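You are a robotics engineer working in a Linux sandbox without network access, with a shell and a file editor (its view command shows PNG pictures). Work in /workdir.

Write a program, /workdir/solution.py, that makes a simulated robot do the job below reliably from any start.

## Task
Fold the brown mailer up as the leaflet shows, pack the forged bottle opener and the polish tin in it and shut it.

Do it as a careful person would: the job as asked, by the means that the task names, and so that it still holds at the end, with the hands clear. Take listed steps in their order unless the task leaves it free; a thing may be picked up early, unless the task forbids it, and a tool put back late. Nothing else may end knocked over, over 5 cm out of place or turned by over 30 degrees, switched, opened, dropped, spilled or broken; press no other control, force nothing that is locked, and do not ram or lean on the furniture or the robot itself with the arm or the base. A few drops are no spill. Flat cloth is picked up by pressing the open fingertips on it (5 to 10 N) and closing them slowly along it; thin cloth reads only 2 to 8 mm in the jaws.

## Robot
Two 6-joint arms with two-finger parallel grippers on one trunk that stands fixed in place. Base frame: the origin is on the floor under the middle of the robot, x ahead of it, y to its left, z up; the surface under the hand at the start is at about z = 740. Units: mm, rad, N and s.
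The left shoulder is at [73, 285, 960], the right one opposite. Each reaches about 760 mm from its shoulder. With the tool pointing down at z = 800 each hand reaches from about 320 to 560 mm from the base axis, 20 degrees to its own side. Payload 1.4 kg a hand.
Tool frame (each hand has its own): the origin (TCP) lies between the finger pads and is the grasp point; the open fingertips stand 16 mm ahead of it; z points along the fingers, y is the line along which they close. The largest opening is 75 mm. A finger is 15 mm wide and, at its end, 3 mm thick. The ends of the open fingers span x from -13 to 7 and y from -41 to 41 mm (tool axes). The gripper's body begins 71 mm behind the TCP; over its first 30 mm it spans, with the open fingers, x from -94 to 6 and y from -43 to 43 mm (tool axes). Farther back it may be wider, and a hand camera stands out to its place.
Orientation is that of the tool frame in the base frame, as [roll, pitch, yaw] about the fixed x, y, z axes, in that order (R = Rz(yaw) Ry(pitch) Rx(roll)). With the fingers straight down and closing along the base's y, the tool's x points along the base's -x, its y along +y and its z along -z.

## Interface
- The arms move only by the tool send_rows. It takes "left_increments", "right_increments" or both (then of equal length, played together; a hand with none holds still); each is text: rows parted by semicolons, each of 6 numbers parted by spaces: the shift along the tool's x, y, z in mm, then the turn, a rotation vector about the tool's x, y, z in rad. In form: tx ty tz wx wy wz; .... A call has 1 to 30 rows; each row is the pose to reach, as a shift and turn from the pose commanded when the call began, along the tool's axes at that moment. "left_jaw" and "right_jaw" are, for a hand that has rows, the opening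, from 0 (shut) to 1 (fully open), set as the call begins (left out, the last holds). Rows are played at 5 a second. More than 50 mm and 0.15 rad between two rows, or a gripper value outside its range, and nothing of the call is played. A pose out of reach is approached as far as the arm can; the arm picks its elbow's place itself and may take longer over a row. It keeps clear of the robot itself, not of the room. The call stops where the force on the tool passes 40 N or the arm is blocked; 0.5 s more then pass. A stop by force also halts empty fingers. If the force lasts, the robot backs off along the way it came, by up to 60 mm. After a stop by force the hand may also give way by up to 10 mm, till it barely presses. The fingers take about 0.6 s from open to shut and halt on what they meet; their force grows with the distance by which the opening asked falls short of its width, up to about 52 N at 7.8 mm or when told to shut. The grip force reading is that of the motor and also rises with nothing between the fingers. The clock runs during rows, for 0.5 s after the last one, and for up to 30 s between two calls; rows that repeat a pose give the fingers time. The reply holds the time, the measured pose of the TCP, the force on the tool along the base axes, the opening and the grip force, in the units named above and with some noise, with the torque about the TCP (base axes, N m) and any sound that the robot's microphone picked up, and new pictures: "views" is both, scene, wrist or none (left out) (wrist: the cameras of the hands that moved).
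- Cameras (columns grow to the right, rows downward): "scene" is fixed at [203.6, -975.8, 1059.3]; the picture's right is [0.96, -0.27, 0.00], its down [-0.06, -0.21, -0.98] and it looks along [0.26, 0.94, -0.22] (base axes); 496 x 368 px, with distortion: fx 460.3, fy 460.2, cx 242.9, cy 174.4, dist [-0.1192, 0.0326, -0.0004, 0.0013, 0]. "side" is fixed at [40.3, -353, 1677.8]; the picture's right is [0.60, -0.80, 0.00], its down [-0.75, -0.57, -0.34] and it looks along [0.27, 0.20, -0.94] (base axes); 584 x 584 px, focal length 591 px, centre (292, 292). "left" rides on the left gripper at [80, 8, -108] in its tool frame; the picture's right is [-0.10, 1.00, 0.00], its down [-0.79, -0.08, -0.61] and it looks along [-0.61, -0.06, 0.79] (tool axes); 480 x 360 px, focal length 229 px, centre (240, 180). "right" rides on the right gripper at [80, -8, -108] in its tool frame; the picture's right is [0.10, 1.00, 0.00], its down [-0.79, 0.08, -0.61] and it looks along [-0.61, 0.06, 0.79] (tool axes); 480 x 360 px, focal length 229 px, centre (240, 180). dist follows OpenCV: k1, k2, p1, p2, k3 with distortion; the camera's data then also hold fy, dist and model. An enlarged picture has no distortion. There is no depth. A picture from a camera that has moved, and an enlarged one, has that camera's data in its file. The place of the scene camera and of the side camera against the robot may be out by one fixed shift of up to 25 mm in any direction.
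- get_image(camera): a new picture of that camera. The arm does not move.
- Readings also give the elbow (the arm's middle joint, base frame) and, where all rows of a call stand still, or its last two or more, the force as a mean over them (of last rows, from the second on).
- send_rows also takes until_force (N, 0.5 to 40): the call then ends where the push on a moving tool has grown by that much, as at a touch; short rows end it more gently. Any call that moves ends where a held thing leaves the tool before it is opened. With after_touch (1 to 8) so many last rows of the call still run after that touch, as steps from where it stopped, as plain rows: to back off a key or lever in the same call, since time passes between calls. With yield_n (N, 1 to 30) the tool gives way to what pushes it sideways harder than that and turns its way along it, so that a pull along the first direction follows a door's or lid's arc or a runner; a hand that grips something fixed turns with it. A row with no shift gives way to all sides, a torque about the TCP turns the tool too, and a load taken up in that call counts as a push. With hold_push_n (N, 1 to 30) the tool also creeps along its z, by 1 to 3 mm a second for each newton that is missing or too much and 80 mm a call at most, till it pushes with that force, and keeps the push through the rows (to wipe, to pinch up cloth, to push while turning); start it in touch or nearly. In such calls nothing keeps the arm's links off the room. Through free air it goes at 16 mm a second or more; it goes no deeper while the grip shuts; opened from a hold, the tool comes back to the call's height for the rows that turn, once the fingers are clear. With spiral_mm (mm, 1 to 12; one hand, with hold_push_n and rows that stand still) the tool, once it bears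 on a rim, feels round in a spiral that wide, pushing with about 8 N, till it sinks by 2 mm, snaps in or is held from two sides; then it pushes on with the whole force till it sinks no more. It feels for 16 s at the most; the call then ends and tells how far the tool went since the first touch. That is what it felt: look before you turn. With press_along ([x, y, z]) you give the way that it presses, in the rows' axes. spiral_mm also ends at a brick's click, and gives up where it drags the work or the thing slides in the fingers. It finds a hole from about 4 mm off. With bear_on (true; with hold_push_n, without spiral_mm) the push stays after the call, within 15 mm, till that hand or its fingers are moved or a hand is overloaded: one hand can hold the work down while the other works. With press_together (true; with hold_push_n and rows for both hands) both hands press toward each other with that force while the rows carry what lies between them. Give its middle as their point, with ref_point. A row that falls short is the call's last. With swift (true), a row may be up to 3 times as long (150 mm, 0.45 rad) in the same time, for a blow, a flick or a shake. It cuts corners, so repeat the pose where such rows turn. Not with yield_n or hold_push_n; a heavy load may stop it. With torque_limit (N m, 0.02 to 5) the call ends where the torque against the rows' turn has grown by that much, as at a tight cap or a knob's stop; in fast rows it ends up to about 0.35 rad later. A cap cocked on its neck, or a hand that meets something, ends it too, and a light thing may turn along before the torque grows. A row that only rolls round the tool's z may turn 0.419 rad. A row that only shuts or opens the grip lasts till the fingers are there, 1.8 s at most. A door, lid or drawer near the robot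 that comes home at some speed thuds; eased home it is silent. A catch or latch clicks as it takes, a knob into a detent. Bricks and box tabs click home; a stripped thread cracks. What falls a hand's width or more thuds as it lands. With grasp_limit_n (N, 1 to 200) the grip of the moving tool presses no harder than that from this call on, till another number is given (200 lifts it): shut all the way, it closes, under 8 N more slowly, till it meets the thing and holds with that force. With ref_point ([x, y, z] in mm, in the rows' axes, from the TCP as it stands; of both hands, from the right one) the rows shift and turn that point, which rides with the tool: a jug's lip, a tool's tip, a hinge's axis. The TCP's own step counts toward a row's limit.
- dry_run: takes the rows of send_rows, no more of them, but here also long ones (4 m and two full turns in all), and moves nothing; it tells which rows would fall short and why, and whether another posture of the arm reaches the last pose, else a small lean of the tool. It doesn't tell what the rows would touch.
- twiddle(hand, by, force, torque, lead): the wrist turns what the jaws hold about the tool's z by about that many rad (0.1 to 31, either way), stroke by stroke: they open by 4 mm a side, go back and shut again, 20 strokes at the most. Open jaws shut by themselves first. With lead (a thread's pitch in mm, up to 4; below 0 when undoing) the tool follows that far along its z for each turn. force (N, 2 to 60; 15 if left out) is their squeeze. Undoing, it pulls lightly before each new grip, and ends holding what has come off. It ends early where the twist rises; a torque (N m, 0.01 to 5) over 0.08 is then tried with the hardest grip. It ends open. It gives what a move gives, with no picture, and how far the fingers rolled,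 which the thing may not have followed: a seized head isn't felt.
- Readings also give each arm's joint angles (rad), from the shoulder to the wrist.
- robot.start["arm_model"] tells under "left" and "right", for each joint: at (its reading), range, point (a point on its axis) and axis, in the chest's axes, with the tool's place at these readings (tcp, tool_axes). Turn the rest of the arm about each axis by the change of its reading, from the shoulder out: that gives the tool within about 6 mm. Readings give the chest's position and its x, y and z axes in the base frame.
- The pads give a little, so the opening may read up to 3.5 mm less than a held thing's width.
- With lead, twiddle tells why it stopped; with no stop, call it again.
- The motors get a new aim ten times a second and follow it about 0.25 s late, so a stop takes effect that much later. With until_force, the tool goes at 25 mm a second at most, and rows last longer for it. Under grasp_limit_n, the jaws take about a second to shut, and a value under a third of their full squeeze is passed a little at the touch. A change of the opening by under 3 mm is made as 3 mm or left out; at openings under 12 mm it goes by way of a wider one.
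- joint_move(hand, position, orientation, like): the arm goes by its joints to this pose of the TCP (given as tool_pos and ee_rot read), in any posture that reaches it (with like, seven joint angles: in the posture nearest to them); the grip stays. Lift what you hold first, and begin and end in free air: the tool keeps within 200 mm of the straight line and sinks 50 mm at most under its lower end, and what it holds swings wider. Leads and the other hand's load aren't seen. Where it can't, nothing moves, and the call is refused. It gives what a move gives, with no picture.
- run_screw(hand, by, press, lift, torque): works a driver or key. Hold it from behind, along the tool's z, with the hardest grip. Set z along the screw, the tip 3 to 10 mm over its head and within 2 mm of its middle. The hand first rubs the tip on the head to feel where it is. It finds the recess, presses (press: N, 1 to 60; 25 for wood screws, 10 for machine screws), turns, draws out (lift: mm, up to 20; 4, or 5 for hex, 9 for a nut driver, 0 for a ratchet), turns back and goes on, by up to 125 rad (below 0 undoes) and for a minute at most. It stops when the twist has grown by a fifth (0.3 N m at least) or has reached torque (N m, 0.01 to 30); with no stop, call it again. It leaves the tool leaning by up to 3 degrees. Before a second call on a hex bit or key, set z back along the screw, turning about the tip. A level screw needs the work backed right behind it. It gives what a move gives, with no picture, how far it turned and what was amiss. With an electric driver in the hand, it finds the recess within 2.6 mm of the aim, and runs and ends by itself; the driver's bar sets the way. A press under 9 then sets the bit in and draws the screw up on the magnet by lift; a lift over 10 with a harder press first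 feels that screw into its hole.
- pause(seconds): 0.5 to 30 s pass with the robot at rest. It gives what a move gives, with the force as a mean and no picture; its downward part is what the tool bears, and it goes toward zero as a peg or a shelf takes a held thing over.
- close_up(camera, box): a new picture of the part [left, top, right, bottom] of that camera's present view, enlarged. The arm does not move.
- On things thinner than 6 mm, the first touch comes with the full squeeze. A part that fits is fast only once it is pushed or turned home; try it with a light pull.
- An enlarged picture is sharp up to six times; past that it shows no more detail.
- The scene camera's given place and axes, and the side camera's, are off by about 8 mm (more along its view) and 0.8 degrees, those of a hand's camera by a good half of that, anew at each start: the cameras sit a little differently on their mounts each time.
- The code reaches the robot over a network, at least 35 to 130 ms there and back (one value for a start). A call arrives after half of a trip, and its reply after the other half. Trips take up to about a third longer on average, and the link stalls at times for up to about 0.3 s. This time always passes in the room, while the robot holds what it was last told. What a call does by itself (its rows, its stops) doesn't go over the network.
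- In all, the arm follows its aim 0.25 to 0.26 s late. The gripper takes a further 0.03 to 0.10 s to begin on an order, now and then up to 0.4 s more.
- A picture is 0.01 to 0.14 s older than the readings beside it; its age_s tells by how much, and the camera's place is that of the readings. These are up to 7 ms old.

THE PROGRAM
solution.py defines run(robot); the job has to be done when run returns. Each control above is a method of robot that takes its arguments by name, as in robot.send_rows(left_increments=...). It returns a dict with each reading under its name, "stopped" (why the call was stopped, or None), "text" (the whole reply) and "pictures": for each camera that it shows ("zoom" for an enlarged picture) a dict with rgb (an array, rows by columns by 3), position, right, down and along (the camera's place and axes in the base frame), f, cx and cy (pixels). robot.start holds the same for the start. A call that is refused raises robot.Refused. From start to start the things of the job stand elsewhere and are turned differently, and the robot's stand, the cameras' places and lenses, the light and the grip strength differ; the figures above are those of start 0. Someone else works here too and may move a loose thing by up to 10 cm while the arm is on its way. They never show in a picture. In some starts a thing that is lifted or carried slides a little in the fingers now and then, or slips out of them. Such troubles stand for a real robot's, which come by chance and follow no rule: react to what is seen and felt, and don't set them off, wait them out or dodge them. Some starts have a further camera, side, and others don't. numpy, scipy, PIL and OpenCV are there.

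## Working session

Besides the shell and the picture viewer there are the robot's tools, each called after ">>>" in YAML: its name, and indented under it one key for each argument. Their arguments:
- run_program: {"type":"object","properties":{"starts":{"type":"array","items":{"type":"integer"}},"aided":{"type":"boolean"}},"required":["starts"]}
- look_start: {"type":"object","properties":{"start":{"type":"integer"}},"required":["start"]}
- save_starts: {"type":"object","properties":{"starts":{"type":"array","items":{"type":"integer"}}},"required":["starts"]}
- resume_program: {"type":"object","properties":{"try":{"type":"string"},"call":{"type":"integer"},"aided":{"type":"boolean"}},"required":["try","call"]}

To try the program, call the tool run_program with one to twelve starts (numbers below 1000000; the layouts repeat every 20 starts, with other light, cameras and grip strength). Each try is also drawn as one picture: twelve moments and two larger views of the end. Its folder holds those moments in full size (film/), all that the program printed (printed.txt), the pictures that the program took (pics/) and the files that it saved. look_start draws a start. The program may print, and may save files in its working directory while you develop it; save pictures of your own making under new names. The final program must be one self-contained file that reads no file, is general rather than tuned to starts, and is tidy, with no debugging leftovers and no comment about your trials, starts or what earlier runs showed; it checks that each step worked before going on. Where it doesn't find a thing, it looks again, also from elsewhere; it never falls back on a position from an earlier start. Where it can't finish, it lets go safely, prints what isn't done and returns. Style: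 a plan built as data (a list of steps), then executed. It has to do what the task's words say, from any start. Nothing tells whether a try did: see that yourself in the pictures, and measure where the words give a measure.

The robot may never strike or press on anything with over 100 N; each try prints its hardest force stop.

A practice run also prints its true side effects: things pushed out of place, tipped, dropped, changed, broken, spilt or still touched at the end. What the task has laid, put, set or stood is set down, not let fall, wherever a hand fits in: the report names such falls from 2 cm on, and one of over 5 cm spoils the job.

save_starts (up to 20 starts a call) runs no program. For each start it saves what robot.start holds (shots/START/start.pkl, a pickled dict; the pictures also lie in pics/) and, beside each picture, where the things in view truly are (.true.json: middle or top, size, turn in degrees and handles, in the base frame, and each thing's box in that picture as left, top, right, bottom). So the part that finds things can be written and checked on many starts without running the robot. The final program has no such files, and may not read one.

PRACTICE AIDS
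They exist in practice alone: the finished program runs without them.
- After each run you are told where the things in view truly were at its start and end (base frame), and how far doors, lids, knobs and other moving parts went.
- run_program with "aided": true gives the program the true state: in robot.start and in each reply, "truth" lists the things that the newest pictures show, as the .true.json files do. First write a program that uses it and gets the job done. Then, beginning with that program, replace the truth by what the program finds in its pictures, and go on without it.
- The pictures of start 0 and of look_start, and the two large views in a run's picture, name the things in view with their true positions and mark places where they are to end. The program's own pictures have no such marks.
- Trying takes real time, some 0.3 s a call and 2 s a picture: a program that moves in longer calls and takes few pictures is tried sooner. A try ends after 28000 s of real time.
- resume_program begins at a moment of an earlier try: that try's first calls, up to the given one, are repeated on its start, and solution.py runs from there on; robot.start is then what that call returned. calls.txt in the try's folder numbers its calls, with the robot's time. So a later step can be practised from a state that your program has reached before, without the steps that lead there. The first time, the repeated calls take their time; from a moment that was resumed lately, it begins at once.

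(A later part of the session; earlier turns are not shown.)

```bash
cd /workdir && ls && wc -l src/*.py dev/*.py && cat dev/y3.py && cat src/h_steps.py
```

```text
dev
last.sh
lg.py
mk.sh
old
pics
runs
sheet.py
shots
solution.py
src
start0
w
   174 src/a_geo.py
   101 src/b_blank.py
   142 src/c_vision.py
   214 src/d_rig.py
    71 src/e_goals.py
    90 src/g_job.py
   297 src/h_steps.py
    85 dev/base0.py
    34 dev/clear.py
   137 dev/devtools.py
    17 dev/e1.py
     7 dev/e2.py
    20 dev/e3.py
    15 dev/e4.py
    37 dev/e5.py
    87 dev/h.py
    59 dev/mock.py
    18 dev/shapes.py
    27 dev/x1.py
    12 dev/x10.py
    33 dev/x11.py
    18 dev/x12.py
    16 dev/x13.py
    23 dev/x14.py
    19 dev/x15.py
    10 dev/x16.py
    31 dev/x17.py
    23 dev/x18.py
    17 dev/x19.py
    23 dev/x2.py
    26 dev/x20.py
    18 dev/x21.py
    18 dev/x22.py
    22 dev/x23.py
    41 dev/x24.py
    31 dev/x25.py
    17 dev/x26.py
    23 dev/x27.py
    29 dev/x28.py
    29 dev/x29.py
    23 dev/x3.py
    14 dev/x30.py
    19 dev/x31.py
    33 dev/x4.py
    20 dev/x5.py
    17 dev/x6.py
    22 dev/x7.py
    27 dev/x8.py
    40 dev/x9.py
    11 dev/y1.py
     9 dev/y2.py
     5 dev/y3.py
    18 dev/y4.py
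  2369 total
def main(job):
    job.load('058/raise_back'); job.overbend=146
    job.do(crease_front)
    for side in HANDS: job.do(crease_front_ear,side)
    job.do(roll_first_side); job.do(roll_second_side)
# ---------------------------------------------------------------- the steps

DRAG_SPOTS = [(u * s, v) for s in (-1, 1) for u, v in ((183, 0), (120, -78), (120, 78), (104, 175), (55, 240), (55, -80))]
EAR_HOLD = Hold(lean(30, -20, -30), 10, 25, 22)
FLOOR_HOLD = Hold(lean(35, -12, -45), 0, 10, 20)
MIDDLE = np.array([0, 70.0, 0])


def drag_pose(hand, box, spot, middle, height, push=NO_PUSH):
    """Shut fingers on a spot of the blank; their lean suits the arm when the blank lies at middle."""
    place = apply(middle, (*spot, 0))
    toward = np.degrees(np.arctan2(300 * SIDE[hand] - place[1], 60 - place[0]))
    tilt = np.interp(np.hypot(place[0] - 60, place[1] - 300 * SIDE[hand]), (380, 600), (0, 40))
    R = middle[:3, :3].T @ slant(tilt, toward, toward - 50 * SIDE[hand])
    return box @ tip(R, (*spot, CARD + height))[0], np.asarray(push, float)


def plan_stroke(job, path):
    """The two spots, far apart, by which the hands can drag the blank along this path."""
    middle, usable = path[len(path) // 2], {}
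    for hand, arm in job.arms.items():
        def fits(spot):
            places = [apply(box, (*spot, 0)) for box in path]
            return all(p[0] > job.front + 15 and p[1] * SIDE[hand] > -60 for p in places) and all(
                arm.joints_for(drag_pose(hand, box, spot, middle, h)[0]) is not None
                for box in (path[0], middle, path[-1]) for h in (-20, 60))
        usable[hand] = [spot for spot in DRAG_SPOTS if fits(spot)]

    def apart(pair):
        return min((box[:2, :2] @ np.subtract(*pair))[1] for box in path)
    pair = max(((a, b) for a in usable['left'] for b in usable['right']), key=apart, default=None)
    return dict(zip(HANDS, pair)) if pair and apart(pair) > 150 else None


def drag_blank(job):
    """One stroke that brings the flat blank toward its working place."""
    start, end = (place_of(T @ shift(*MIDDLE)) for T in (job.box, job.bench))
    way = np.r_[end[:2] - start[:2], wrap(end[2] - start[2])]
    for most in (50, 30, 15):
        stroke = way * (1, 1, min(1, most / (abs(way[2]) + 1e-9)))
        n = int(max(np.linalg.norm(stroke[:2]) / 15, abs(stroke[2]) / 4)) + 2
        path = [on_table(*(start + stroke * s)) @ shift(*-MIDDLE) for s in np.linspace(0, 1, n + 1)]
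        spots = plan_stroke(job, path)
        if spots:
            break
    else:
        raise Failed('the blank lies out of reach')
    middle, down = path[len(path) // 2], -6 * UP

    def goals(box, *heights, push=NO_PUSH):
        return {h: [drag_pose(h, box, spots[h], middle, height, push) for height in heights] for h in HANDS}

    def sliding(hand, a, b):
        return drag_pose(hand, b, spots[hand], middle, 0,
                         down + 5.5 * unit(apply(b, (*spots[hand], 0)) - apply(a, (*spots[hand], 0))))

    for hand, (goal,) in goals(path[0], 60).items():
        job.rig.fly({hand: goal[0]}, {hand: 0}, rest=0)
    job.rig.move(goals(path[0], 8, 0), step=15, rest=0)
    job.rig.move(goals(path[0], 0, push=down), rest=2)
    job.rig.move({h: [sliding(h, a, b) for a, b in zip(path, path[1:])] for h in HANDS}, rest=2)
    job.rig.move(goals(path[-1], 0, push=down), rest=0)
    job.rig.move(goals(path[-1], 0, 10, 60), rest=0)
    job.box = path[-1]


def lift_side_flap(job, side):
    hold = Hold(lean(46, 20, -60), -130, 35, 22)
    job.press(side, hold)
    job.lift_edge(side, hold, (-SIDE_END, 10), (1, 0), 57, 13, lean(-9, 0, 270))
    job.stand_by(side, rest=0)
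    job.unpress(side, hold)
    job.angles.update({side + ' rim': 10, side + ' inner': 12})


def crease_rim(job, side):
    """Takes the raised inner wall by its faces and bends it up while pulling, which creases the rim's hinge."""
    hold, v, width = Hold(lean(46, 20, -60), -130, 35, 22), 10, 38

    def under(u, w):
        return tip(lean(-45, 0, 270), (u, v, w), NO_PUSH, width, -np.sign(lean(-45, 0, 270)[0, 1]) * width / 2)

    def grip(rim, inner, pull=0):
        along = outward(rim + inner)
        return at(pointing(-along, np.array([0, -1, 0])), side_flap(0, rim, inner, 30, v), pull * along)

    job.press(side, hold)
    job.fly(side, under(-225, 60), width)
    job.move(side, under(-222, 12), under(-217, 4.5), step=12, rest=2)
    job.move(side, under(-200, 4.5), grip(6, 39), step=5)
    job.move(side, grip(6, 39), jaw=0, rest=8, grasp_limit_n=25)
    job.note('pinched')
    job.move(side, grip(8, 39, 10), grip(28, 37, 10), grip(48, 37, 10), turn=4, rest=3)
    job.note('bent')
    job.move(side, grip(30, 26))
    job.move(side, grip(26, 22), jaw=25, rest=6, grasp_limit_n=200)
    job.move(side, backed(grip(26, 22), 45), moved(backed(grip(26, 22), 45), (0, 0, 40)), rest=0)
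    job.stand_by(side, rest=0)
    job.unpress(side, hold)
    job.angles.update({side + ' rim': 26, side + ' inner': 11})


def lift_back_ear(job, side):
    hold = EAR_HOLD
    job.press(side, hold)
    job.lift_edge(side, hold, (-147.3, 77), (1, 0), 52, 8, lean(-9, 0, 270))
    job.stand_by(side, rest=0)
    job.unpress(side, hold)
    job.angles[side + ' back ear'] = 22


def crease_back_ear(job, side):
    """Pushes the raised ear far over, so that it springs back to about upright."""
    hold, now = EAR_HOLD, job.angles[side + ' back ear']

    def finger(deg, r=42, off=5, push=0):
        place = (-EAR_U, 80, CARD / 2) + r * outward(deg) + off * outward(deg - 90)
        return at(lean(-40, 0, 270), place, push * outward(deg + 90))

    start = tip(lean(-40, 0, 270), (-160, 80, 4.5)) if now < 40 else finger(now - 25)
    job.press(side, hold)
    job.fly(side, moved(start, (0, 0, 70)))
    job.move(side, start, step=15, rest=2)
    if now < 40:
        job.move(side, tip(lean(-40, 0, 270), (-143, 80, 4.5)), step=6, rest=0)
    job.move(side, *[finger(a, push=1.5) for a in np.arange(160, max(now, 30), -13)[::-1]], step=10, rest=2)
    job.note('over')
    job.rig.wait(8)
    job.move(side, *[finger(a, off=8) for a in (140, 120, 100, 80, 60)], moved(finger(60), (0, 0, 60)), rest=0)
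    job.stand_by(side, rest=0)
    job.unpress(side, hold)
    job.angles[side + ' back ear'] = 92


def back_ear(deg, dv, push=NO_PUSH, ahead=0.0):
    """The pinch on the left back ear when the back wall stands at this angle."""
    return at(lean(0, dv, 270), (-EAR_U, FLOOR_V + ahead, CARD / 2) + rx(deg) @ (0, 22, 36), push)


def raise_back(job):
    """Both hands take the back ears, stand the back wall up by them and draw the mailer to where there is room."""
    way = np.clip(job.far - place_of(job.box)[0], 0, 130)
    first = next((dv for dv in (20, 15, 10, 5)
                  if all(job.reaches(h, moved(back_ear(0, dv), (0, 8, 8))) for h in HANDS)), 0)
    turned = first + 40
    job.fly_both(moved(back_ear(0, 0), (0, 0, 60)), 44)
    job.move_both(moved(back_ear(0, 0), (0, 0, 15)), back_ear(0, first), step=15, rest=2)
    job.move_both(back_ear(0, first), jaw=0, rest=6)
    job.move_both(*[back_ear(a, first - a, -3 * UP, way * (1 - cosd(a))) for a in range(0, turned + 1, 5)],
                  back_ear(turned, -40, (0, 2, -3), way), step=10, rest=2)
    job.box = job.box @ shift(y=way)
    job.move_both(back_ear(turned, -40, (0, -2, -8)), jaw=0, rest=4, grasp_limit_n=10)
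    job.move_both(*[back_ear(a, -40, (0, -2, -8)) for a in range(turned + 5, 91, 5)], rest=2)
    job.move_both(back_ear(90, -40, (0, 0, -8)), jaw=0, rest=3, grasp_limit_n=200)
    job.note('90')
    job.rig.wait(10)
    job.move_both(*[back_ear(a, 50 - a, -3 * UP) for a in range(85, 44, -5)], back_ear(45, 5), rest=2)
    job.note('45')
    job.move_both(back_ear(45, 5), jaw=40, rest=4)
    job.move_both(moved(back_ear(45, -5), (0, -15, 70)), rest=0)
    job.angles['back'] = 50


def take_back_ear(job, dv):
    """The right hand pinches its back ear. Gives the goals by which it turns the back wall from there."""
    now = job.angles['back']

    def turned(deg, push=NO_PUSH):
        return back_ear(deg, dv + now - deg, push)

    job.fly('right', moved(back_ear(now, -15), (0, -15, 70)), 44)
    job.move('right', turned(now), step=15, rest=1)
    job.move('right', turned(now), jaw=0, rest=6)
    return turned


def front_finger(deg, slack=0):
    """Shut fingers that hold the front wall at this angle, when it would rest at slack."""
    along, normal = rx(-deg) @ (0, -1, 0), rx(-deg) @ -UP
    place = (-45, -FLOOR_V, CARD / 2) + WALL_H * along + 4 * normal + 18 * rx(-max(deg, 118)) @ (0, 1, 0)
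    force = np.clip(12 * (deg - slack), 0, 170 + deg) / (WALL_H if deg < 110 else WALL_H - 18)
    return at(lean(-30, -30, 180), np.maximum(place, (-999, -999, 8)), force * rx(-max(deg, 70)) @ UP)


def crease_front(job):
    """Pushes the front wall far over, so that it springs back to about upright."""
    hold, now = FLOOR_HOLD, job.angles['front']
    if now < 22:
        ear, back, now = take_back_ear(job, -15), job.angles['back'], 24
        job.move('right', ear(back - 11, -3 * UP), rest=2)
        job.note('tipped')
        job.fly('left', moved(front_finger(now), (0, -25, 60)))
        job.move('left', moved(front_finger(now), (0, -25, 0)), moved(front_finger(now), (0, 0, 0)), step=12, rest=2)
        job.move('right', ear(back - 6), rest=1)
        job.move('right', ear(back - 6), jaw=40, rest=4)
        job.move('right', moved(ear(back), (0, -15, 70)), rest=0)
        job.note('propped')
        job.fly('left', hold.clear(), hand='right')
        job.move('left', hold=[hold.over(20), hold.over(8)], step=15)
        job.move('left', front_finger(now), hold=[hold.over(4), hold.over(0), hold.on(newtons=4), hold.on()], rest=2)
        job.note('pressed')
    else:
        job.press('left', hold)
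        job.fly('left', moved(front_finger(now), (0, -15, 60)))
        job.move('left', moved(front_finger(now), (0, -15, 0)), step=15, rest=1)
    job.move('left', *[front_finger(a, now - 20) for a in np.linspace(now, job.overbend, 14)], step=10, rest=2)
    job.note('over')
    job.rig.wait(20)
    job.note('held')
    job.move('left', *[front_finger(a, 100) for a in np.linspace(job.overbend, 60, 8)],
             moved(front_finger(55), (0, 0, 60)), step=12)
    job.stand_by('left', rest=0)
    job.unpress('left', hold)
    job.angles['front'] = 90


def crease_front_ear(job, side):
    """Takes the ear from above and turns it far in, so that it springs back to about square."""
    wall, now = job.angles['front'], job.angles[side + ' front ear']
    hold = Hold(lean(30, 0, -60), 125, 0, 15)

    def grip(deg, turn=None):
        ear = panel_frames({'front': min(wall, 92), 'left front ear': deg})['left front ear']
        return at(lean(0, 0, 360 - (deg if turn is None else turn)), apply(ear, (-EAR_U - 36, -FLOOR_V - 32, CARD / 2)))

    start = max(now, 25)
    job.press(side, hold)
    job.fly(side, moved(grip(now + 5, start), (0, 0, 60)), 44)
    job.move(side, grip(now + 5, start), step=15, rest=1)
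    job.move(side, grip(start), jaw=0, rest=6, step=6, grasp_limit_n=15)
    job.note('pinched')
    job.move(side, *[grip(a) for a in np.linspace(start, 160, 20)], rest=2)
    job.note('over')
    job.rig.wait(8)
    job.move(side, *[grip(a) for a in np.linspace(160, 95, 10)])
    job.move(side, grip(95), jaw=25, rest=4, grasp_limit_n=200)
    job.move(side, moved(grip(95), (0, 0, 70)), rest=0)
    job.stand_by(side, rest=0)
    job.unpress(side, hold)
    job.angles[side + ' front ear'] = 93


def roll(job, side):
    """Stands the outer wall up, rolls the inner wall over the ears and pinches it home."""
    v, bend = -6, job.angles[side + ' inner'] + 3

    def finger(place, du=0, width=0, push=(0, 0)):
        R = ry(du) @ lean(0, -27, 270)
        return at(R, (place[0], v, place[-1]), (push[0], 0, push[1]), np.sign(R[0, 1]) * width / 2)

    def flap(outer, rim, inner, r, off=3.5):
        return side_flap(outer, rim, inner, r, v, off)

    job.fly(side, finger((-225, 60), -45))
    job.move(side, finger((-212, 14), -45), step=15, rest=0)
    job.move(side, finger((-190, 11), -45), finger((-168, 10), -45), finger(flap(10, 36, bend, 10), -45, 0, (1, 2)),
             finger(flap(25, 36, bend, 10), -45, 0, (1, 2)), finger(flap(45, 35, bend, 10), -35, 0, (2, 1)),
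             finger(flap(65, 35, bend, 10), -15, 0, (2, 0)), finger(flap(80, 35, bend, 12), 0, 0, (2, 0)), step=8)
    job.note('80')
    job.move(side, finger(flap(85, 38, bend, 15), 0, 40, (2, -1)), jaw=40, step=8, rest=2)
    job.move(side, finger(flap(89, 55, bend + 3, 18), 0, 40, (1, -2)), finger(flap(89, 75, bend + 5, 18), 0, 40, (1, -3)),
             finger(flap(89, 90, bend + 5, 20), 0, 40, (1, -4)), step=6)
    job.note('over')
    for inner in (45, 65):
        place = flap(89, 90, inner, 30, 1.5)
        job.move(side, finger(place, 0, place[0] + 100, (3, -4)), jaw=place[0] + 100, step=6)
    job.note('65')
    job.move(side, finger((-92, 28), push=(1, 2)), jaw=0, rest=8, grasp_limit_n=30)
    job.note('pinched')
    job.move(side, finger((-95, 26), push=(0, -8)), jaw=0, rest=6, grasp_limit_n=12)
    job.move(side, finger((-95, 16), push=(0, -10)), step=4, rest=3)
    job.note('down')
    job.move(side, finger((-95, 20)), jaw=30, rest=4, grasp_limit_n=200)
    job.move(side, backed(finger((-95, 20)), 90), rest=0)
    job.stand_by(side, rest=0)
    job.angles.update({side + ' outer': 90, side + ' rim': 85, side + ' inner': 95})


def roll_first_side(job):
    """The right hand holds the back wall upright by its ear while the left side is rolled."""
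    ear, now = take_back_ear(job, 0), job.angles['back']
    job.move('right', *[ear(a, -(4 + (a - now) / 4) * UP) for a in np.linspace(now, 90, 9)], ear(90, -18 * UP), rest=2)
    job.angles['back'] = 90
    job.note('held')
    roll(job, 'left')
    job.move('right', ear(90))
    job.move('right', ear(90), jaw=30, rest=4)
    job.move('right', backed(ear(90), 90), rest=0)


def roll_second_side(job):
    hold = Hold(lean(12, -25, 270), 25, -10)
    job.press('right', hold)
    roll(job, 'right')
    job.unpress('right', hold)
```

```bash
cd /workdir && cat src/g_job.py src/e_goals.py dev/h.py
```

```text
# ---------------------------------------------------------------- the work

STAND_BY = at(lean(-20, 0, 200), (-190, -20, 190))


class Job:
    """What is known of the mailer, and the moves that all steps share."""

    def __init__(self, robot):
        self.rig = Rig(robot)
        self.arms = self.rig.arms
        self.box = None
        self.angles = {name: 0.0 for name in PANELS}
        self.things = {}

    def frame(self, side, box=None):
        box = self.box if box is None else box
        return box if side == 'left' else box @ MIRROR_U

    def goal(self, side, goal, box=None):
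        frame = self.frame(side, box)
        return frame @ goal[0] @ (np.eye(4) if side == 'left' else MIRROR_Y), frame[:3, :3] @ goal[1]

    def reaches(self, side, goal, hand=None):
        return self.arms[hand or side].joints_for(self.goal(side, goal)[0]) is not None

    def move(self, side, *work, hold=(), jaw=None, **options):
        """Straight moves of this side's hand and, with hold, of the other one."""
        goals = {h: [self.goal(side, g) for g in gs] for h, gs in ((side, work), (OTHER[side], hold)) if gs}
        self.rig.move(goals, None if jaw is None else {next(iter(goals)): jaw}, **options)

    def move_both(self, *goals, jaw=None, **options):
        self.rig.move({h: [self.goal(h, g) for g in goals] for h in HANDS},
                      None if jaw is None else dict.fromkeys(HANDS, jaw), **options)

    def fly(self, side, goal, jaw=0, hand=None):
        self.rig.fly({hand or side: self.goal(side, goal)[0]}, {hand or side: jaw}, rest=0, grasp_limit_n=200)

    def fly_both(self, goal, jaw=0):
        self.rig.fly({h: self.goal(h, goal)[0] for h in HANDS}, dict.fromkeys(HANDS, jaw), rest=0, grasp_limit_n=200)

    def stand_by(self, *hands, **options):
        x, y, _ = place_of(self.box)
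        near = on_table(np.clip(x, 300, 420), np.clip(y, -80, 80), -90)
        self.rig.fly({h: self.goal(h, STAND_BY, near)[0] for h in hands}, dict.fromkeys(hands, 75), **options)

    def press(self, side, hold):
        self.fly(side, hold.clear(), hand=OTHER[side])
        self.move(side, hold=[hold.over(15)], rest=0)
        self.move(side, hold=[hold.over(6), hold.over(0), hold.on(newtons=4), hold.on()], step=12, rest=2)

    def unpress(self, side, hold):
        self.move(side, hold=[hold.on(newtons=3), hold.over(0), hold.over(15), hold.clear()], rest=0)

    def felt(self, side, hand=None):
        """Where the fingertips are and how they push, as for the left side."""
        arm, back = self.arms[hand or side], np.linalg.inv(self.frame(side))
        return apply(back, arm.fingertip()), back[:3, :3] @ arm.push()

    def lift_edge(self, side, hold, edge, toward, radius, push, R):
        """Raises a flat flap: one open finger presses on its edge and rubs it up. Gives the goal where it ends."""
        edge, toward, width = np.array([*edge, 0.0]), np.array([*toward, 0.0]), 30
        aside = -np.sign(R[:, 1] @ toward) * width / 2

        def finger(ahead, height, forward=0.0, down=0.0):
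            return tip(R, edge + ahead * toward + height * UP, forward * toward - down * UP, width, aside)

        def arc(deg, forward):
            return finger(radius * (1 - cosd(deg)), radius * sind(deg), forward)

        braced = [hold.on(0.4 * push * toward)]
        self.fly(side, finger(-6, 70), width)
        for _ in range(4):
            self.move(side, finger(-6, 20), rest=0)
            self.move(side, finger(-5, 5), finger(-5, 0, 0, 2), step=12, rest=2)
            self.move(side, finger(0.5, 0, 3, 1), finger(0.5, 0, 4, 5), finger(0.5, -1, push, 5),
                      hold=braced, step=3, rest=2)
            self.move(side, finger(0.5, 2, push), finger(1, 7, push), arc(16, push), arc(26, push),
                      hold=braced, step=6)
            if self.felt(side)[1] @ toward > push / 2:
                break
            self.move(side, finger(-10, 35), hold=[hold.on()], rest=0)
        else:
            raise Failed('the finger keeps slipping off the edge')
        self.move(side, arc(35, push), arc(48, 0.7 * push), finger(0.65 * radius, 0.62 * radius, 4),
                  hold=[hold.on()], step=6)
        self.move(side, arc(50, 0), finger(-8, 0.8 * radius), finger(-10, 80), step=12, rest=0)
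        return finger(-10, 80)


# ---------------------------------------------------------------- goals for the fingers
# A goal is a tool pose and the force with which the fingertips push there, both in the mailer's frame.
# Goals are written for work on the left side and are mirrored for the right.

MIRROR_U, MIRROR_Y = np.diag([-1.0, 1, 1, 1]), np.diag([1.0, -1, 1, 1])


def pointing(along, camera):
    """Tool axes with the fingers along one direction and the camera toward another."""
    z = unit(along)
    x = unit(camera - z * (z @ camera))
    return np.array([x, np.cross(z, x), z]).T


def lean(du, dv, camera):
    """The wrist leans by du degrees toward +u and dv toward +v; the camera stands at that bearing from +u."""
    return pointing((-np.tan(np.radians(du)), -np.tan(np.radians(dv)), -1), np.array([cosd(camera), sind(camera), 0]))


def slant(tilt, toward, camera):
    """The wrist leans by tilt degrees toward one bearing; the camera stands at another."""
    return pointing(-rz(toward) @ (sind(tilt), 0, cosd(tilt)), np.array([cosd(camera), sind(camera), 0]))


def at(R, place, push=NO_PUSH, aside=0.0):
    """The middle between the fingertips, or a point that far aside of it along the jaws, at this place."""
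    return pose(R, np.asarray(place, float) - R @ (0, aside, TIP)), np.asarray(push, float)


def tip(R, place, push=NO_PUSH, width=0.0, aside=0.0):
    """Like at, but the height is that of the fingers' lowest corner."""
    low = 6.7 * abs(R[2, 0]) + (width / 2 + 2.4) * abs(R[2, 1]) + aside * R[2, 1]
    return at(R, np.asarray(place, float) + low * UP, push, aside)


def moved(goal, by):
    return shift(*by) @ goal[0], NO_PUSH


def backed(goal, distance):
    return goal[0] @ shift(z=-distance), NO_PUSH


def outward(deg):
    """Direction of a left side flap that has been raised by this angle."""
    return np.array([-cosd(deg), 0, sind(deg)])


def side_flap(outer, rim, inner, r, v=0.0, off=0.0):
    """A point r along the left inner wall and off its middle plane, toward the face that lay on the table."""
    total = outer + rim + inner
    return ((-FLOOR_U, v, CARD / 2) + WALL_H * outward(outer) + (INNER_U - RIM_U) * outward(outer + rim)
            + r * outward(total) + off * outward(total - 90))


class Hold:
    """Shut fingers that press the card onto the table."""

    def __init__(self, R, u, v, newtons=20):
        self.R, self.u, self.v, self.newtons = R, u, v, newtons

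    def over(self, height):
        return tip(self.R, (self.u, self.v, CARD + height))

    def clear(self):
        return moved(backed(self.over(15), 70), (0, 0, 25))

    def on(self, against=NO_PUSH, newtons=None):
        return self.over(0)[0], -np.asarray(against) * (1, 1, 0) - (newtons or self.newtons) * UP


import pickle, os, time
np.set_printoptions(suppress=True,precision=1,linewidth=170)
def say(*a):
    with open('say.txt','a') as f: print(*a,file=f)
class Spy:
    def __init__(s,robot): s._r=robot; s.start=robot.start; s.Refused=robot.Refused; s.log=[('start',{},robot.start,'')]; s.n=0; s.tag=''; s.truth={}
    def __getattr__(s,name):
        f=getattr(s._r,name)
        def g(**k):
            s.n+=1
            r=f(**k); s.log.append((name,k,r,s.tag))
            if r.get('pictures'): s.truth.update(truths(r))
            if r.get('stopped') or 'out of reach' in r['text']: say('  !!',s.n,(r.get('stopped') or '')[:90],[x for x in r['text'].split('\n') if 'reach' in x])
            for x in r['text'].split('\n'):
                if 'heard' in x: say('  ~~',s.n,x)
            return r
        return g
    def save(s): pickle.dump(s.log,open('log.pkl','wb'))
def plain(k):
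    k=k.replace('brown mailer ','').replace('wall top','rim').replace(' wall','').replace('lid wing','wing').replace(' flap','')
    return {'brown mailer':'box','polish tin':'tin','forged bottle opener':'opener'}.get(k,k)
def truths(r):
    T={plain(t['name']):t for t in r.get('truth') or []}; m=T.get('box')
    def pitch(k):
        a=rz(-m['yaw'])@T[k]['axis']*(1 if 'left' in k else -1); return np.degrees(np.arctan2(a[2],a[1]))
    if m and m['tilt']<2:
        for h in HANDS:
            if 'front' not in T and h+' front ear' in T: T['front']={'now':-pitch(h+' front ear')}
            if 'back' not in T and h+' back ear' in T: T['back']={'now':pitch(h+' back ear')}
        for h in HANDS:
            if 'lid' not in T and h+' wing' in T and 'back' in T: T['lid']={'now':wrap(pitch(h+' wing')-T['back']['now'])}
    return T
def truth_line(T):
    m=T.get('box')
    return (str([int(c) for c in m['centre']])+' %g %g | '%(m['yaw'],m['tilt']) if m else '')+', '.join('%s %.0f'%(k.replace('left ','L').replace('right ','R'),t['now']) for k,t in sorted(T.items()) if 'now' in t and abs(t['now'])>1.5)
PIV={'front':(0,-56.4),'back':(0,56.4),'left outer':(-98.2,0),'right outer':(98.2,0)}
def truth_place(T):
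    m=T.get('box')
    if not m: return None
    P=[((0,0),m['centre'][:2])]+[(p,T[k]['pivot'][:2]) for k,p in PIV.items() if 'pivot' in T.get(k,'')]
    return least_squares(lambda x:np.r_[np.ravel([apply(on_table(*x),(*p,0))[:2]-q for p,q in P]),x[2]-m['yaw']],[*m['centre'][:2],m['yaw']]).x
def zoom(spy,cams,cam,pt,size):
    p=cams[cam]; d=np.array(pt,float)-p['position']; z=d@p['along']
    x=p['f']*(d@p['right'])/z+p['cx'];y=p['f']*(d@p['down'])/z+p['cy'];w=p['f']*size/z/2
    H,W=p['rgb'].shape[:2]
    return spy.close_up(camera=cam,box=[int(max(0,x-w)),int(max(0,y-w*H/W)),int(min(W,x+w)),int(min(H,y+w*H/W))])
class Dev(Job):
    notes=True; side='left'; mock=False; label=''
    def note(s,tag,pt=(0,30,50),size=480,cam='scene'):
        if s.mock or not s.notes: return
        spy=s.rig.robot; spy.tag=s.label+' '+tag; r=zoom(spy,s.cams,cam,apply(s.box,pt),size)
        say('  ',tag,*['%s%s%s%.0f'%(h[0],*(a.round().astype(int) for a in s.felt('left',h)),s.arms[h].width) for h in HANDS],truth_line(truths(r)))
    def believe(s):
        if s.mock: return
        T=s.rig.robot.truth; p=truth_place(T)
        if p is not None: s.box=s.off@on_table(*p)
        s.angles.update({k:t['now'] for k,t in T.items() if 'now' in t})
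        for k in ('tin','opener'):
            if k in T: s.things[k]=s.off@on_table(*T[k]['centre'][:2],T[k]['yaw'])
    def look(s):
        spy=s.rig.robot; spy.tag=s.label+' look'; spy.truth={}
        s.stand_by(*HANDS,rest=2,look=True); s.believe(); say('look',spy.n,'t=%d'%s.rig.reply['t'],truth_line(spy.truth))
    def keep(s,name):
        if s.mock: return
        spy=s.rig.robot; d={k:v for k,v in vars(s).items() if k not in('rig','arms','cal','mock','notes')}
        pickle.dump((spy.n,{h:vars(a) for h,a in s.arms.items()},d),open('%s.pkl'%name,'wb')); say('checkpoint',name,spy.n)
    def load(s,path):
        import glob
        n,arms,d=pickle.load(open(glob.glob('/workdir/runs/%s_*/%s.pkl'%tuple(path.split('/')))[-1],'rb')); spy=s.rig.robot
        d.pop('mock',0); vars(s).update(d); spy.n+=n
        for h,a in s.arms.items():
            for k in ('errors','told','aim','load'): setattr(a,k,arms[h][k])
    def do(s,f,*a,keep=True):
        s.label=' '.join([f.__name__]+[str(x)[0] for x in a]); say('==',s.label); f(s,*a); s.look()
        if keep: s.keep(s.label.replace(' ','_'))
def begin(robot):
    spy=Spy(robot)
    if 'left_joint angles' not in spy.start: spy.start=spy.pause(seconds=.5)
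    job=Dev(spy); job.mock=hasattr(type(robot),'is_mock')
    if job.mock: robot.job=job
    return job
def run(robot):
    job=begin(robot)
    try: main(job)
    except Failed as e:
        import traceback; say('FAILED',e,[f.line[:100] for f in traceback.extract_tb(e.__traceback__)][2:-1]); job.note('failed')
    finally: job.rig.robot.save()
```

```bash
cd /workdir && cat src/d_rig.py src/a_geo.py
```

```text
# ---------------------------------------------------------------- the robot

class Arm:
    """One arm: what it reads, what it was told, and how the true arm differs from its readings."""

    SAG = np.array([0, 0.03, 0.13, 0.4, 0.6, 0.6])
    STIFFNESS = np.array([240, 280, 240, 20, 15, 13.0])
    # Expected sizes: camera mount (6), joint offsets in degrees (6), further sag in degrees per N m (6), foot (6).
    SPREAD = np.array([5, 5, 5, 1.5, 1.5, 1.5, 1, 1, 1, 4, 2, 2, 0.01, 0.03, 0.05, 0.12, 0.3, 0.5, 12, 12, 8, 3, 3, 0.1])

    def __init__(self, hand):
        self.hand = hand
        self.errors = np.zeros(24)
        self.q = self.read = self.told = self.aim = self.width = self.force = None
        self.load = np.zeros(3)

    def let_be(self):
        """After a stop, the command is what the arm reads."""
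        self.told, self.aim, self.load = self.read, self.q, np.zeros(3)

    def update(self, reply):
        h = self.hand
        self.read = pose(Rotation.from_euler('xyz', reply[h + '_ee_rot']).as_matrix(), reply[h + '_tool_pos'])
        self.q = np.delete(reply[h + '_joint angles'], 2)
        self.width = reply[h + '_width']
        self.force = np.array(reply.get(h + '_mean force', reply[h + '_contact_force']))

    def bend(self, torques, errors):
        return np.radians(errors[6:12] + (self.SAG + errors[12:18]) * torques)

    def foot(self, errors):
        at = shift(60, 300 * SIDE[self.hand], 920)
        return at @ nudge(errors[18:]) @ inv(at)

    def tool(self, q=None, errors=None, torques=None):
        """True pose of the tool at these readings."""
        q = self.q if q is None else q
        errors = self.errors if errors is None else errors
        torques = gravity_torques(self.hand, q) if torques is None else torques
        return self.foot(errors) @ fk(self.hand, q + self.bend(torques, errors))

    def camera(self, q=None, errors=None, torques=None):
        errors = self.errors if errors is None else errors
        return self.tool(q, errors, torques) @ camera_mount(self.hand) @ nudge(errors[:6])

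    def joints_for(self, T, near=None):
        """The readings at which the tool truly is at T, or None."""
        near = self.q if near is None else near
        true, short = ik(self.hand, inv(self.foot(self.errors)) @ T, near, limited=False)
        q = true - self.bend(gravity_torques(self.hand, true), self.errors)
        return q if short < 0.3 and joint_room(q) > 0.015 else None

    def levers(self, q):
        """Joint torques in N m for each newton at the fingertips."""
        frames, axes, points = chain(self.hand, q)
        return np.cross(axes, apply(frames[-1] @ TOOL_ZERO, (0, 0, TIP)) - points) / 1000

    def straining(self, q, load):
        """The command under which the soft arm stays at q while its fingertips push with this force."""
        return q + (1 / self.STIFFNESS + np.radians(self.SAG)) * (self.levers(q) @ load)

    def strain(self):
        return self.STIFFNESS * (ik(self.hand, self.told, self.q)[0] - self.q)

    def push(self):
        """The force with which the fingertips push, from how far the joints trail their command."""
        weights = np.array([0.2, 0.2, 0.2, 1, 1, 1])
        return np.linalg.lstsq(self.levers(self.q) * weights[:, None], self.strain() * weights, rcond=None)[0]

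    def fingertip(self):
        torques = gravity_torques(self.hand, self.q) - self.levers(self.q) @ self.push()
        return apply(self.tool(torques=torques), (0, 0, TIP))


class Rig:
    """Moves the two arms by true poses and takes pictures."""

    def __init__(self, robot):
        self.robot = robot
        self.arms = {hand: Arm(hand) for hand in HANDS}
        self.clicks = 0
        self.take(robot.start)
        for arm in self.arms.values():
            arm.let_be()

    def take(self, reply):
        self.reply = reply
        self.clicks += reply['text'].count('click')
        for arm in self.arms.values():
            arm.update(reply)
        return reply

    def views(self):
        """The hand cameras' pictures of the last reply."""
        pictures = self.reply.get('pictures') or {}
        return [View(h, self.arms[h].q, self.arms[h].width, pictures[h]) for h in HANDS if h in pictures]

    def look(self, hand):
        self.take(self.robot.get_image(camera=hand))
        return self.views()[0]

    def wait(self, seconds):
        self.take(self.robot.pause(seconds=seconds))

    def line(self, hand, goals, step=25.0, turn=6.0):
        """Rows that take the tool on straight lines through these goals: true poses, or poses with a push."""
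        arm = self.arms[hand]
        q, load = arm.aim, arm.load
        rows, last = [], arm.tool(q)
        for goal in goals:
            T, push = goal if isinstance(goal, tuple) else (goal, NO_PUSH)
            move = inv(last) @ T
            n = max(1, int(0.99 + max(np.linalg.norm(move[:3, 3]) / step, np.linalg.norm(push - load) / 5,
                                      np.degrees(np.linalg.norm(logr(move[:3, :3]))) / turn)))
            for s in np.arange(1, n + 1) / n:
                q = arm.joints_for(between(last, T, s), q)
                if q is None:
                    raise Failed(f'the {hand} hand does not reach {T[:3, 3].round()}')
                rows.append((q, load + (push - load) * s))
            last, load = T, push
        return rows

    def swing(self, hand, goals):
        """Rows that take the arm through these postures."""
        rows, last = [], self.arms[hand].aim
        for q in goals:
            fine = [fk(hand, last + (q - last) * s) for s in np.linspace(0, 1, 9)]
            moves = [inv(a) @ b for a, b in zip(fine, fine[1:])]
            n = int(8 * max(max(np.linalg.norm(m[:3, 3]) / 36, np.linalg.norm(logr(m[:3, :3])) / 0.12) for m in moves)) + 1
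            rows += [(last + (q - last) * (i + 1) / n, np.zeros(3)) for i in range(n)]
            last = q
        return rows

    def play(self, rows, jaws=None, rest=1, look=False, **options):
        """Plays rows for one hand or both."""
        n = max(map(len, rows.values())) + rest
        rows = {h: r + r[-1:] * (n - len(r)) for h, r in rows.items()}
        first = slips = 0
        while first < n:
            call = dict(options)
            for hand in rows:
                arm, part = self.arms[hand], rows[hand][first:first + 30]
                poses = [fk(hand, arm.straining(*row)) for row in part]
                call[hand + '_increments'] = '; '.join(
                    '%.3f %.3f %.3f %.5f %.5f %.5f' % (*T[:3, 3], *logr(T[:3, :3])) for T in inv(arm.told) @ poses)
                if jaws and hand in jaws:
                    call[hand + '_jaw'] = min(1.0, jaws[hand] / 75)
                arm.told, (arm.aim, arm.load) = poses[-1], part[-1]
            if look and first + 30 >= n:
                call['views'] = 'wrist'
            reply = self.take(self.robot.send_rows(**call))
            trouble = reply['stopped'] or re.search('.*out of reach.*', reply['text'])
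            if not trouble:
                first += 30
                continue
            for hand, arm in self.arms.items():
                if hand in rows or np.linalg.norm(arm.push() + arm.force) > 10:
                    arm.let_be()
            slips += 1
            if 'left the tool' not in str(trouble) or slips > 2:
                raise Failed(reply['stopped'] or trouble[0])
            first += int(re.search(r'row (\d+)', trouble)[1]) - 1

    def move(self, goals, jaws=None, step=25.0, turn=6.0, **options):
        self.play({h: self.line(h, g, step, turn) for h, g in goals.items()}, jaws, **options)

    def fly(self, goals, jaws=None, **options):
        """Moves by the joints, through free air."""
        postures = {h: self.arms[h].joints_for(T) for h, T in goals.items()}
        for hand, q in postures.items():
            if q is None:
                raise Failed(f'the {hand} hand does not reach {goals[hand][:3, 3].round()}')
        self.play({h: self.swing(h, [q]) for h, q in postures.items()}, jaws, **options)


class Calibration:
    """Finds each arm's errors from its camera's views of the flat blank."""

    def __init__(self, arms):
        self.arms = arms
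        self.places = []
        self.sightings = []

    def add(self, view, camera, weight):
        self.sightings.append((view.hand, view.q, gravity_torques(view.hand, view.q), len(self.places) - 1,
                               inv(camera), weight))

    def misfits(self, hand, errors, places):
        arm, blanks = self.arms[hand], [inv(on_table(*p)) for p in places]
        return [weight @ twist(seen @ blanks[k] @ arm.camera(q, errors, torques))
                for h, q, torques, k, seen, weight in self.sightings if h == hand]

    def solve(self):
        """Gauss-Newton steps on both arms' errors and the blank's places; views that fit badly count less."""
        for _ in range(4):
            x = np.r_[self.arms['left'].errors, self.arms['right'].errors, np.ravel(self.places)]
            spread = np.r_[Arm.SPREAD, Arm.SPREAD, np.full(len(x) - 48, 1e3)]
            A, b = [np.diag(1 / spread)], [np.r_[-x[:48] / spread[:48], np.zeros(len(x) - 48)]]
            for i, hand in enumerate(HANDS):
                def misfit(y):
                    return np.ravel(self.misfits(hand, y[24 * i:24 * i + 24], y[48:].reshape(-1, 3)))
                r = misfit(x)
                J = np.zeros((len(r), len(x)))
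                for k in [*range(24 * i, 24 * i + 24), *range(48, len(x))]:
                    J[:, k] = (misfit(x + 0.01 * np.eye(len(x))[k]) - r) / 0.01
                size = np.linalg.norm(r.reshape(-1, 6), axis=1)
                trust = np.repeat(1 / np.sqrt(1 + (size / max(6, 2 * np.median(np.r_[size, 0]))) ** 2), 6)
                A.append(J * trust[:, None])
                b.append(-r * trust)
            x += np.linalg.lstsq(np.vstack(A), np.concatenate(b), rcond=None)[0]
            self.arms['left'].errors, self.arms['right'].errors = x[:24], x[24:48]
            self.places = list(x[48:].reshape(-1, 3))


import re

import cv2
import numpy as np
from scipy.optimize import least_squares
from scipy.spatial.transform import Rotation

TABLE_Z = 740.0
TIP = 16.0
HANDS = ('left', 'right')
SIDE = {'left': 1, 'right': -1}
OTHER = {'left': 'right', 'right': 'left'}


class Failed(Exception):
    """A step that could not be done."""


# ---------------------------------------------------------------- poses

def rod(axis, angle):
    """Rotation matrix about a unit axis."""
    x, y, z = axis
    k = np.array([[0, -z, y], [z, 0, -x], [-y, x, 0]], float)
    return np.eye(3) + np.sin(angle) * k + (1 - np.cos(angle)) * k @ k


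def rotv(v):
    angle = np.linalg.norm(v)
    return rod(np.asarray(v) / angle, angle) if angle > 1e-12 else np.eye(3)


def logr(R):
    v = np.array([R[2, 1] - R[1, 2], R[0, 2] - R[2, 0], R[1, 0] - R[0, 1]]) / 2
    s, c = np.linalg.norm(v), (np.trace(R) - 1) / 2
    if c < -0.99:
        return Rotation.from_matrix(R).as_rotvec()
    return v * (np.arctan2(s, c) / s) if s > 1e-12 else v


def rx(deg):
    return rod((1, 0, 0), np.radians(deg))


def ry(deg):
    return rod((0, 1, 0), np.radians(deg))


def rz(deg):
    return rod((0, 0, 1), np.radians(deg))


def pose(R=np.eye(3), p=(0, 0, 0)):
    T = np.eye(4)
    T[:3, :3], T[:3, 3] = R, p
    return T


def shift(x=0.0, y=0.0, z=0.0):
    return pose(p=(x, y, z))


def inv(T):
    return pose(T[:3, :3].T, -T[:3, :3].T @ T[:3, 3])


def apply(T, points):
    return np.asarray(points, float) @ T[:3, :3].T + T[:3, 3]


def nudge(x):
    """Small motion: three shifts in mm, three turns in mm at a lever of 200 mm."""
    return pose(rotv(np.asarray(x[3:]) / 200), x[:3])


def twist(T):
    """Inverse of nudge."""
    return np.r_[T[:3, 3], 200 * logr(T[:3, :3])]


def between(A, B, s):
    return pose(A[:3, :3] @ rotv(s * logr(A[:3, :3].T @ B[:3, :3])), A[:3, 3] * (1 - s) + B[:3, 3] * s)


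def on_table(x, y, yaw):
    return pose(rz(yaw), (x, y, TABLE_Z))


def place_of(T):
    """Inverse of on_table."""
    return np.array([T[0, 3], T[1, 3], np.degrees(np.arctan2(T[1, 0], T[0, 0]))])


def wrap(deg, period=360):
    return (deg + period / 2) % period - period / 2


def sind(deg):
    return np.sin(np.radians(deg))


def cosd(deg):
    return np.cos(np.radians(deg))


def unit(v):
    return np.asarray(v, float) / (np.linalg.norm(v) + 1e-9)


DOWN = np.diag([-1.0, 1.0, -1.0])
UP = np.array([0, 0, 1.0])
NO_PUSH = np.zeros(3)


# ---------------------------------------------------------------- arm kinematics

JOINT_POINTS = np.array([[60, 0, 0], [80, 0, 0], [80, 0, 264], [325, 0, 324], [399, 0, 324], [399, 0, 324]], float)
JOINT_ZERO = np.array([0, 0, np.pi / 2, 0, np.pi / 2, 0])
JOINT_LOW = np.array([-2.583, -1.536, 0.035, -1.536, 0.035, -2.059])
JOINT_HIGH = np.array([3.019, 2.059, 3.054, 1.536, 3.107, 2.059])
JOINT_AXES = {h: np.array([[0, 0, -s], [0, 1, 0], [0, 1, 0], [0, 1, 0], [0, 0, s], [-s, 0, 0]], float)
              for h, s in SIDE.items()}
TOOL_ZERO = pose(ry(90), (565.3, 0, 280))
LINK_MASSES = [(1, (80, 0, 132), 1.3), (2, (200, 0, 310), 1.0), (3, (375, 0, 340), 0.45),
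               (4, (410, 0, 324), 0.4), (5, (470, 0, 310), 0.75)]


def chain(hand, q):
    """Link frames, joint axes and joint points of an arm."""
    R, p = np.eye(3), np.array([0, 300.0 * SIDE[hand], 960])
    frames, axes, points = [], [], []
    for axis, point, angle in zip(JOINT_AXES[hand], JOINT_POINTS, q - JOINT_ZERO):
        axes.append(R @ axis)
        points.append(R @ point + p)
        R = R @ rod(axis, angle)
        p = points[-1] - R @ point
        frames.append(pose(R, p))
    return frames, np.array(axes), np.array(points)


def fk(hand, q):
    return chain(hand, q)[0][-1] @ TOOL_ZERO


def ik(hand, T, q=(0.3, 0.7, 1.3, 1.0, 1.57, 0.0), limited=True):
    """Joint angles near q for a tool pose, and how far they fall short of it."""
    q = np.array(q, float)
    for _ in range(40):
        frames, axes, points = chain(hand, q)
        M = frames[-1] @ TOOL_ZERO
        e = np.r_[T[:3, 3] - M[:3, 3], 200 * logr(T[:3, :3] @ M[:3, :3].T)]
        if np.abs(e).max() < 0.02:
            break
        J = np.vstack([np.cross(axes, M[:3, 3] - points).T, 200 * axes.T])
        step = np.linalg.solve(J.T @ J + 25 * np.eye(6), J.T @ e)
        q = q + step * min(1, 0.5 / np.abs(step).max())
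        if limited:
            q = np.clip(q, JOINT_LOW, JOINT_HIGH)
    return q, np.linalg.norm(e)


def joint_room(q):
    return np.minimum(q - JOINT_LOW, JOINT_HIGH - q).min()


def gravity_torques(hand, q):
    frames, axes, points = chain(hand, q)
    torque = np.zeros(6)
    for j, centre, mass in LINK_MASSES:
        arm = apply(frames[j], centre) - points[:j + 1]
        torque[:j + 1] += 0.00981 * mass * (arm[:, 0] * axes[:j + 1, 1] - arm[:, 1] * axes[:j + 1, 0])
    return torque
```

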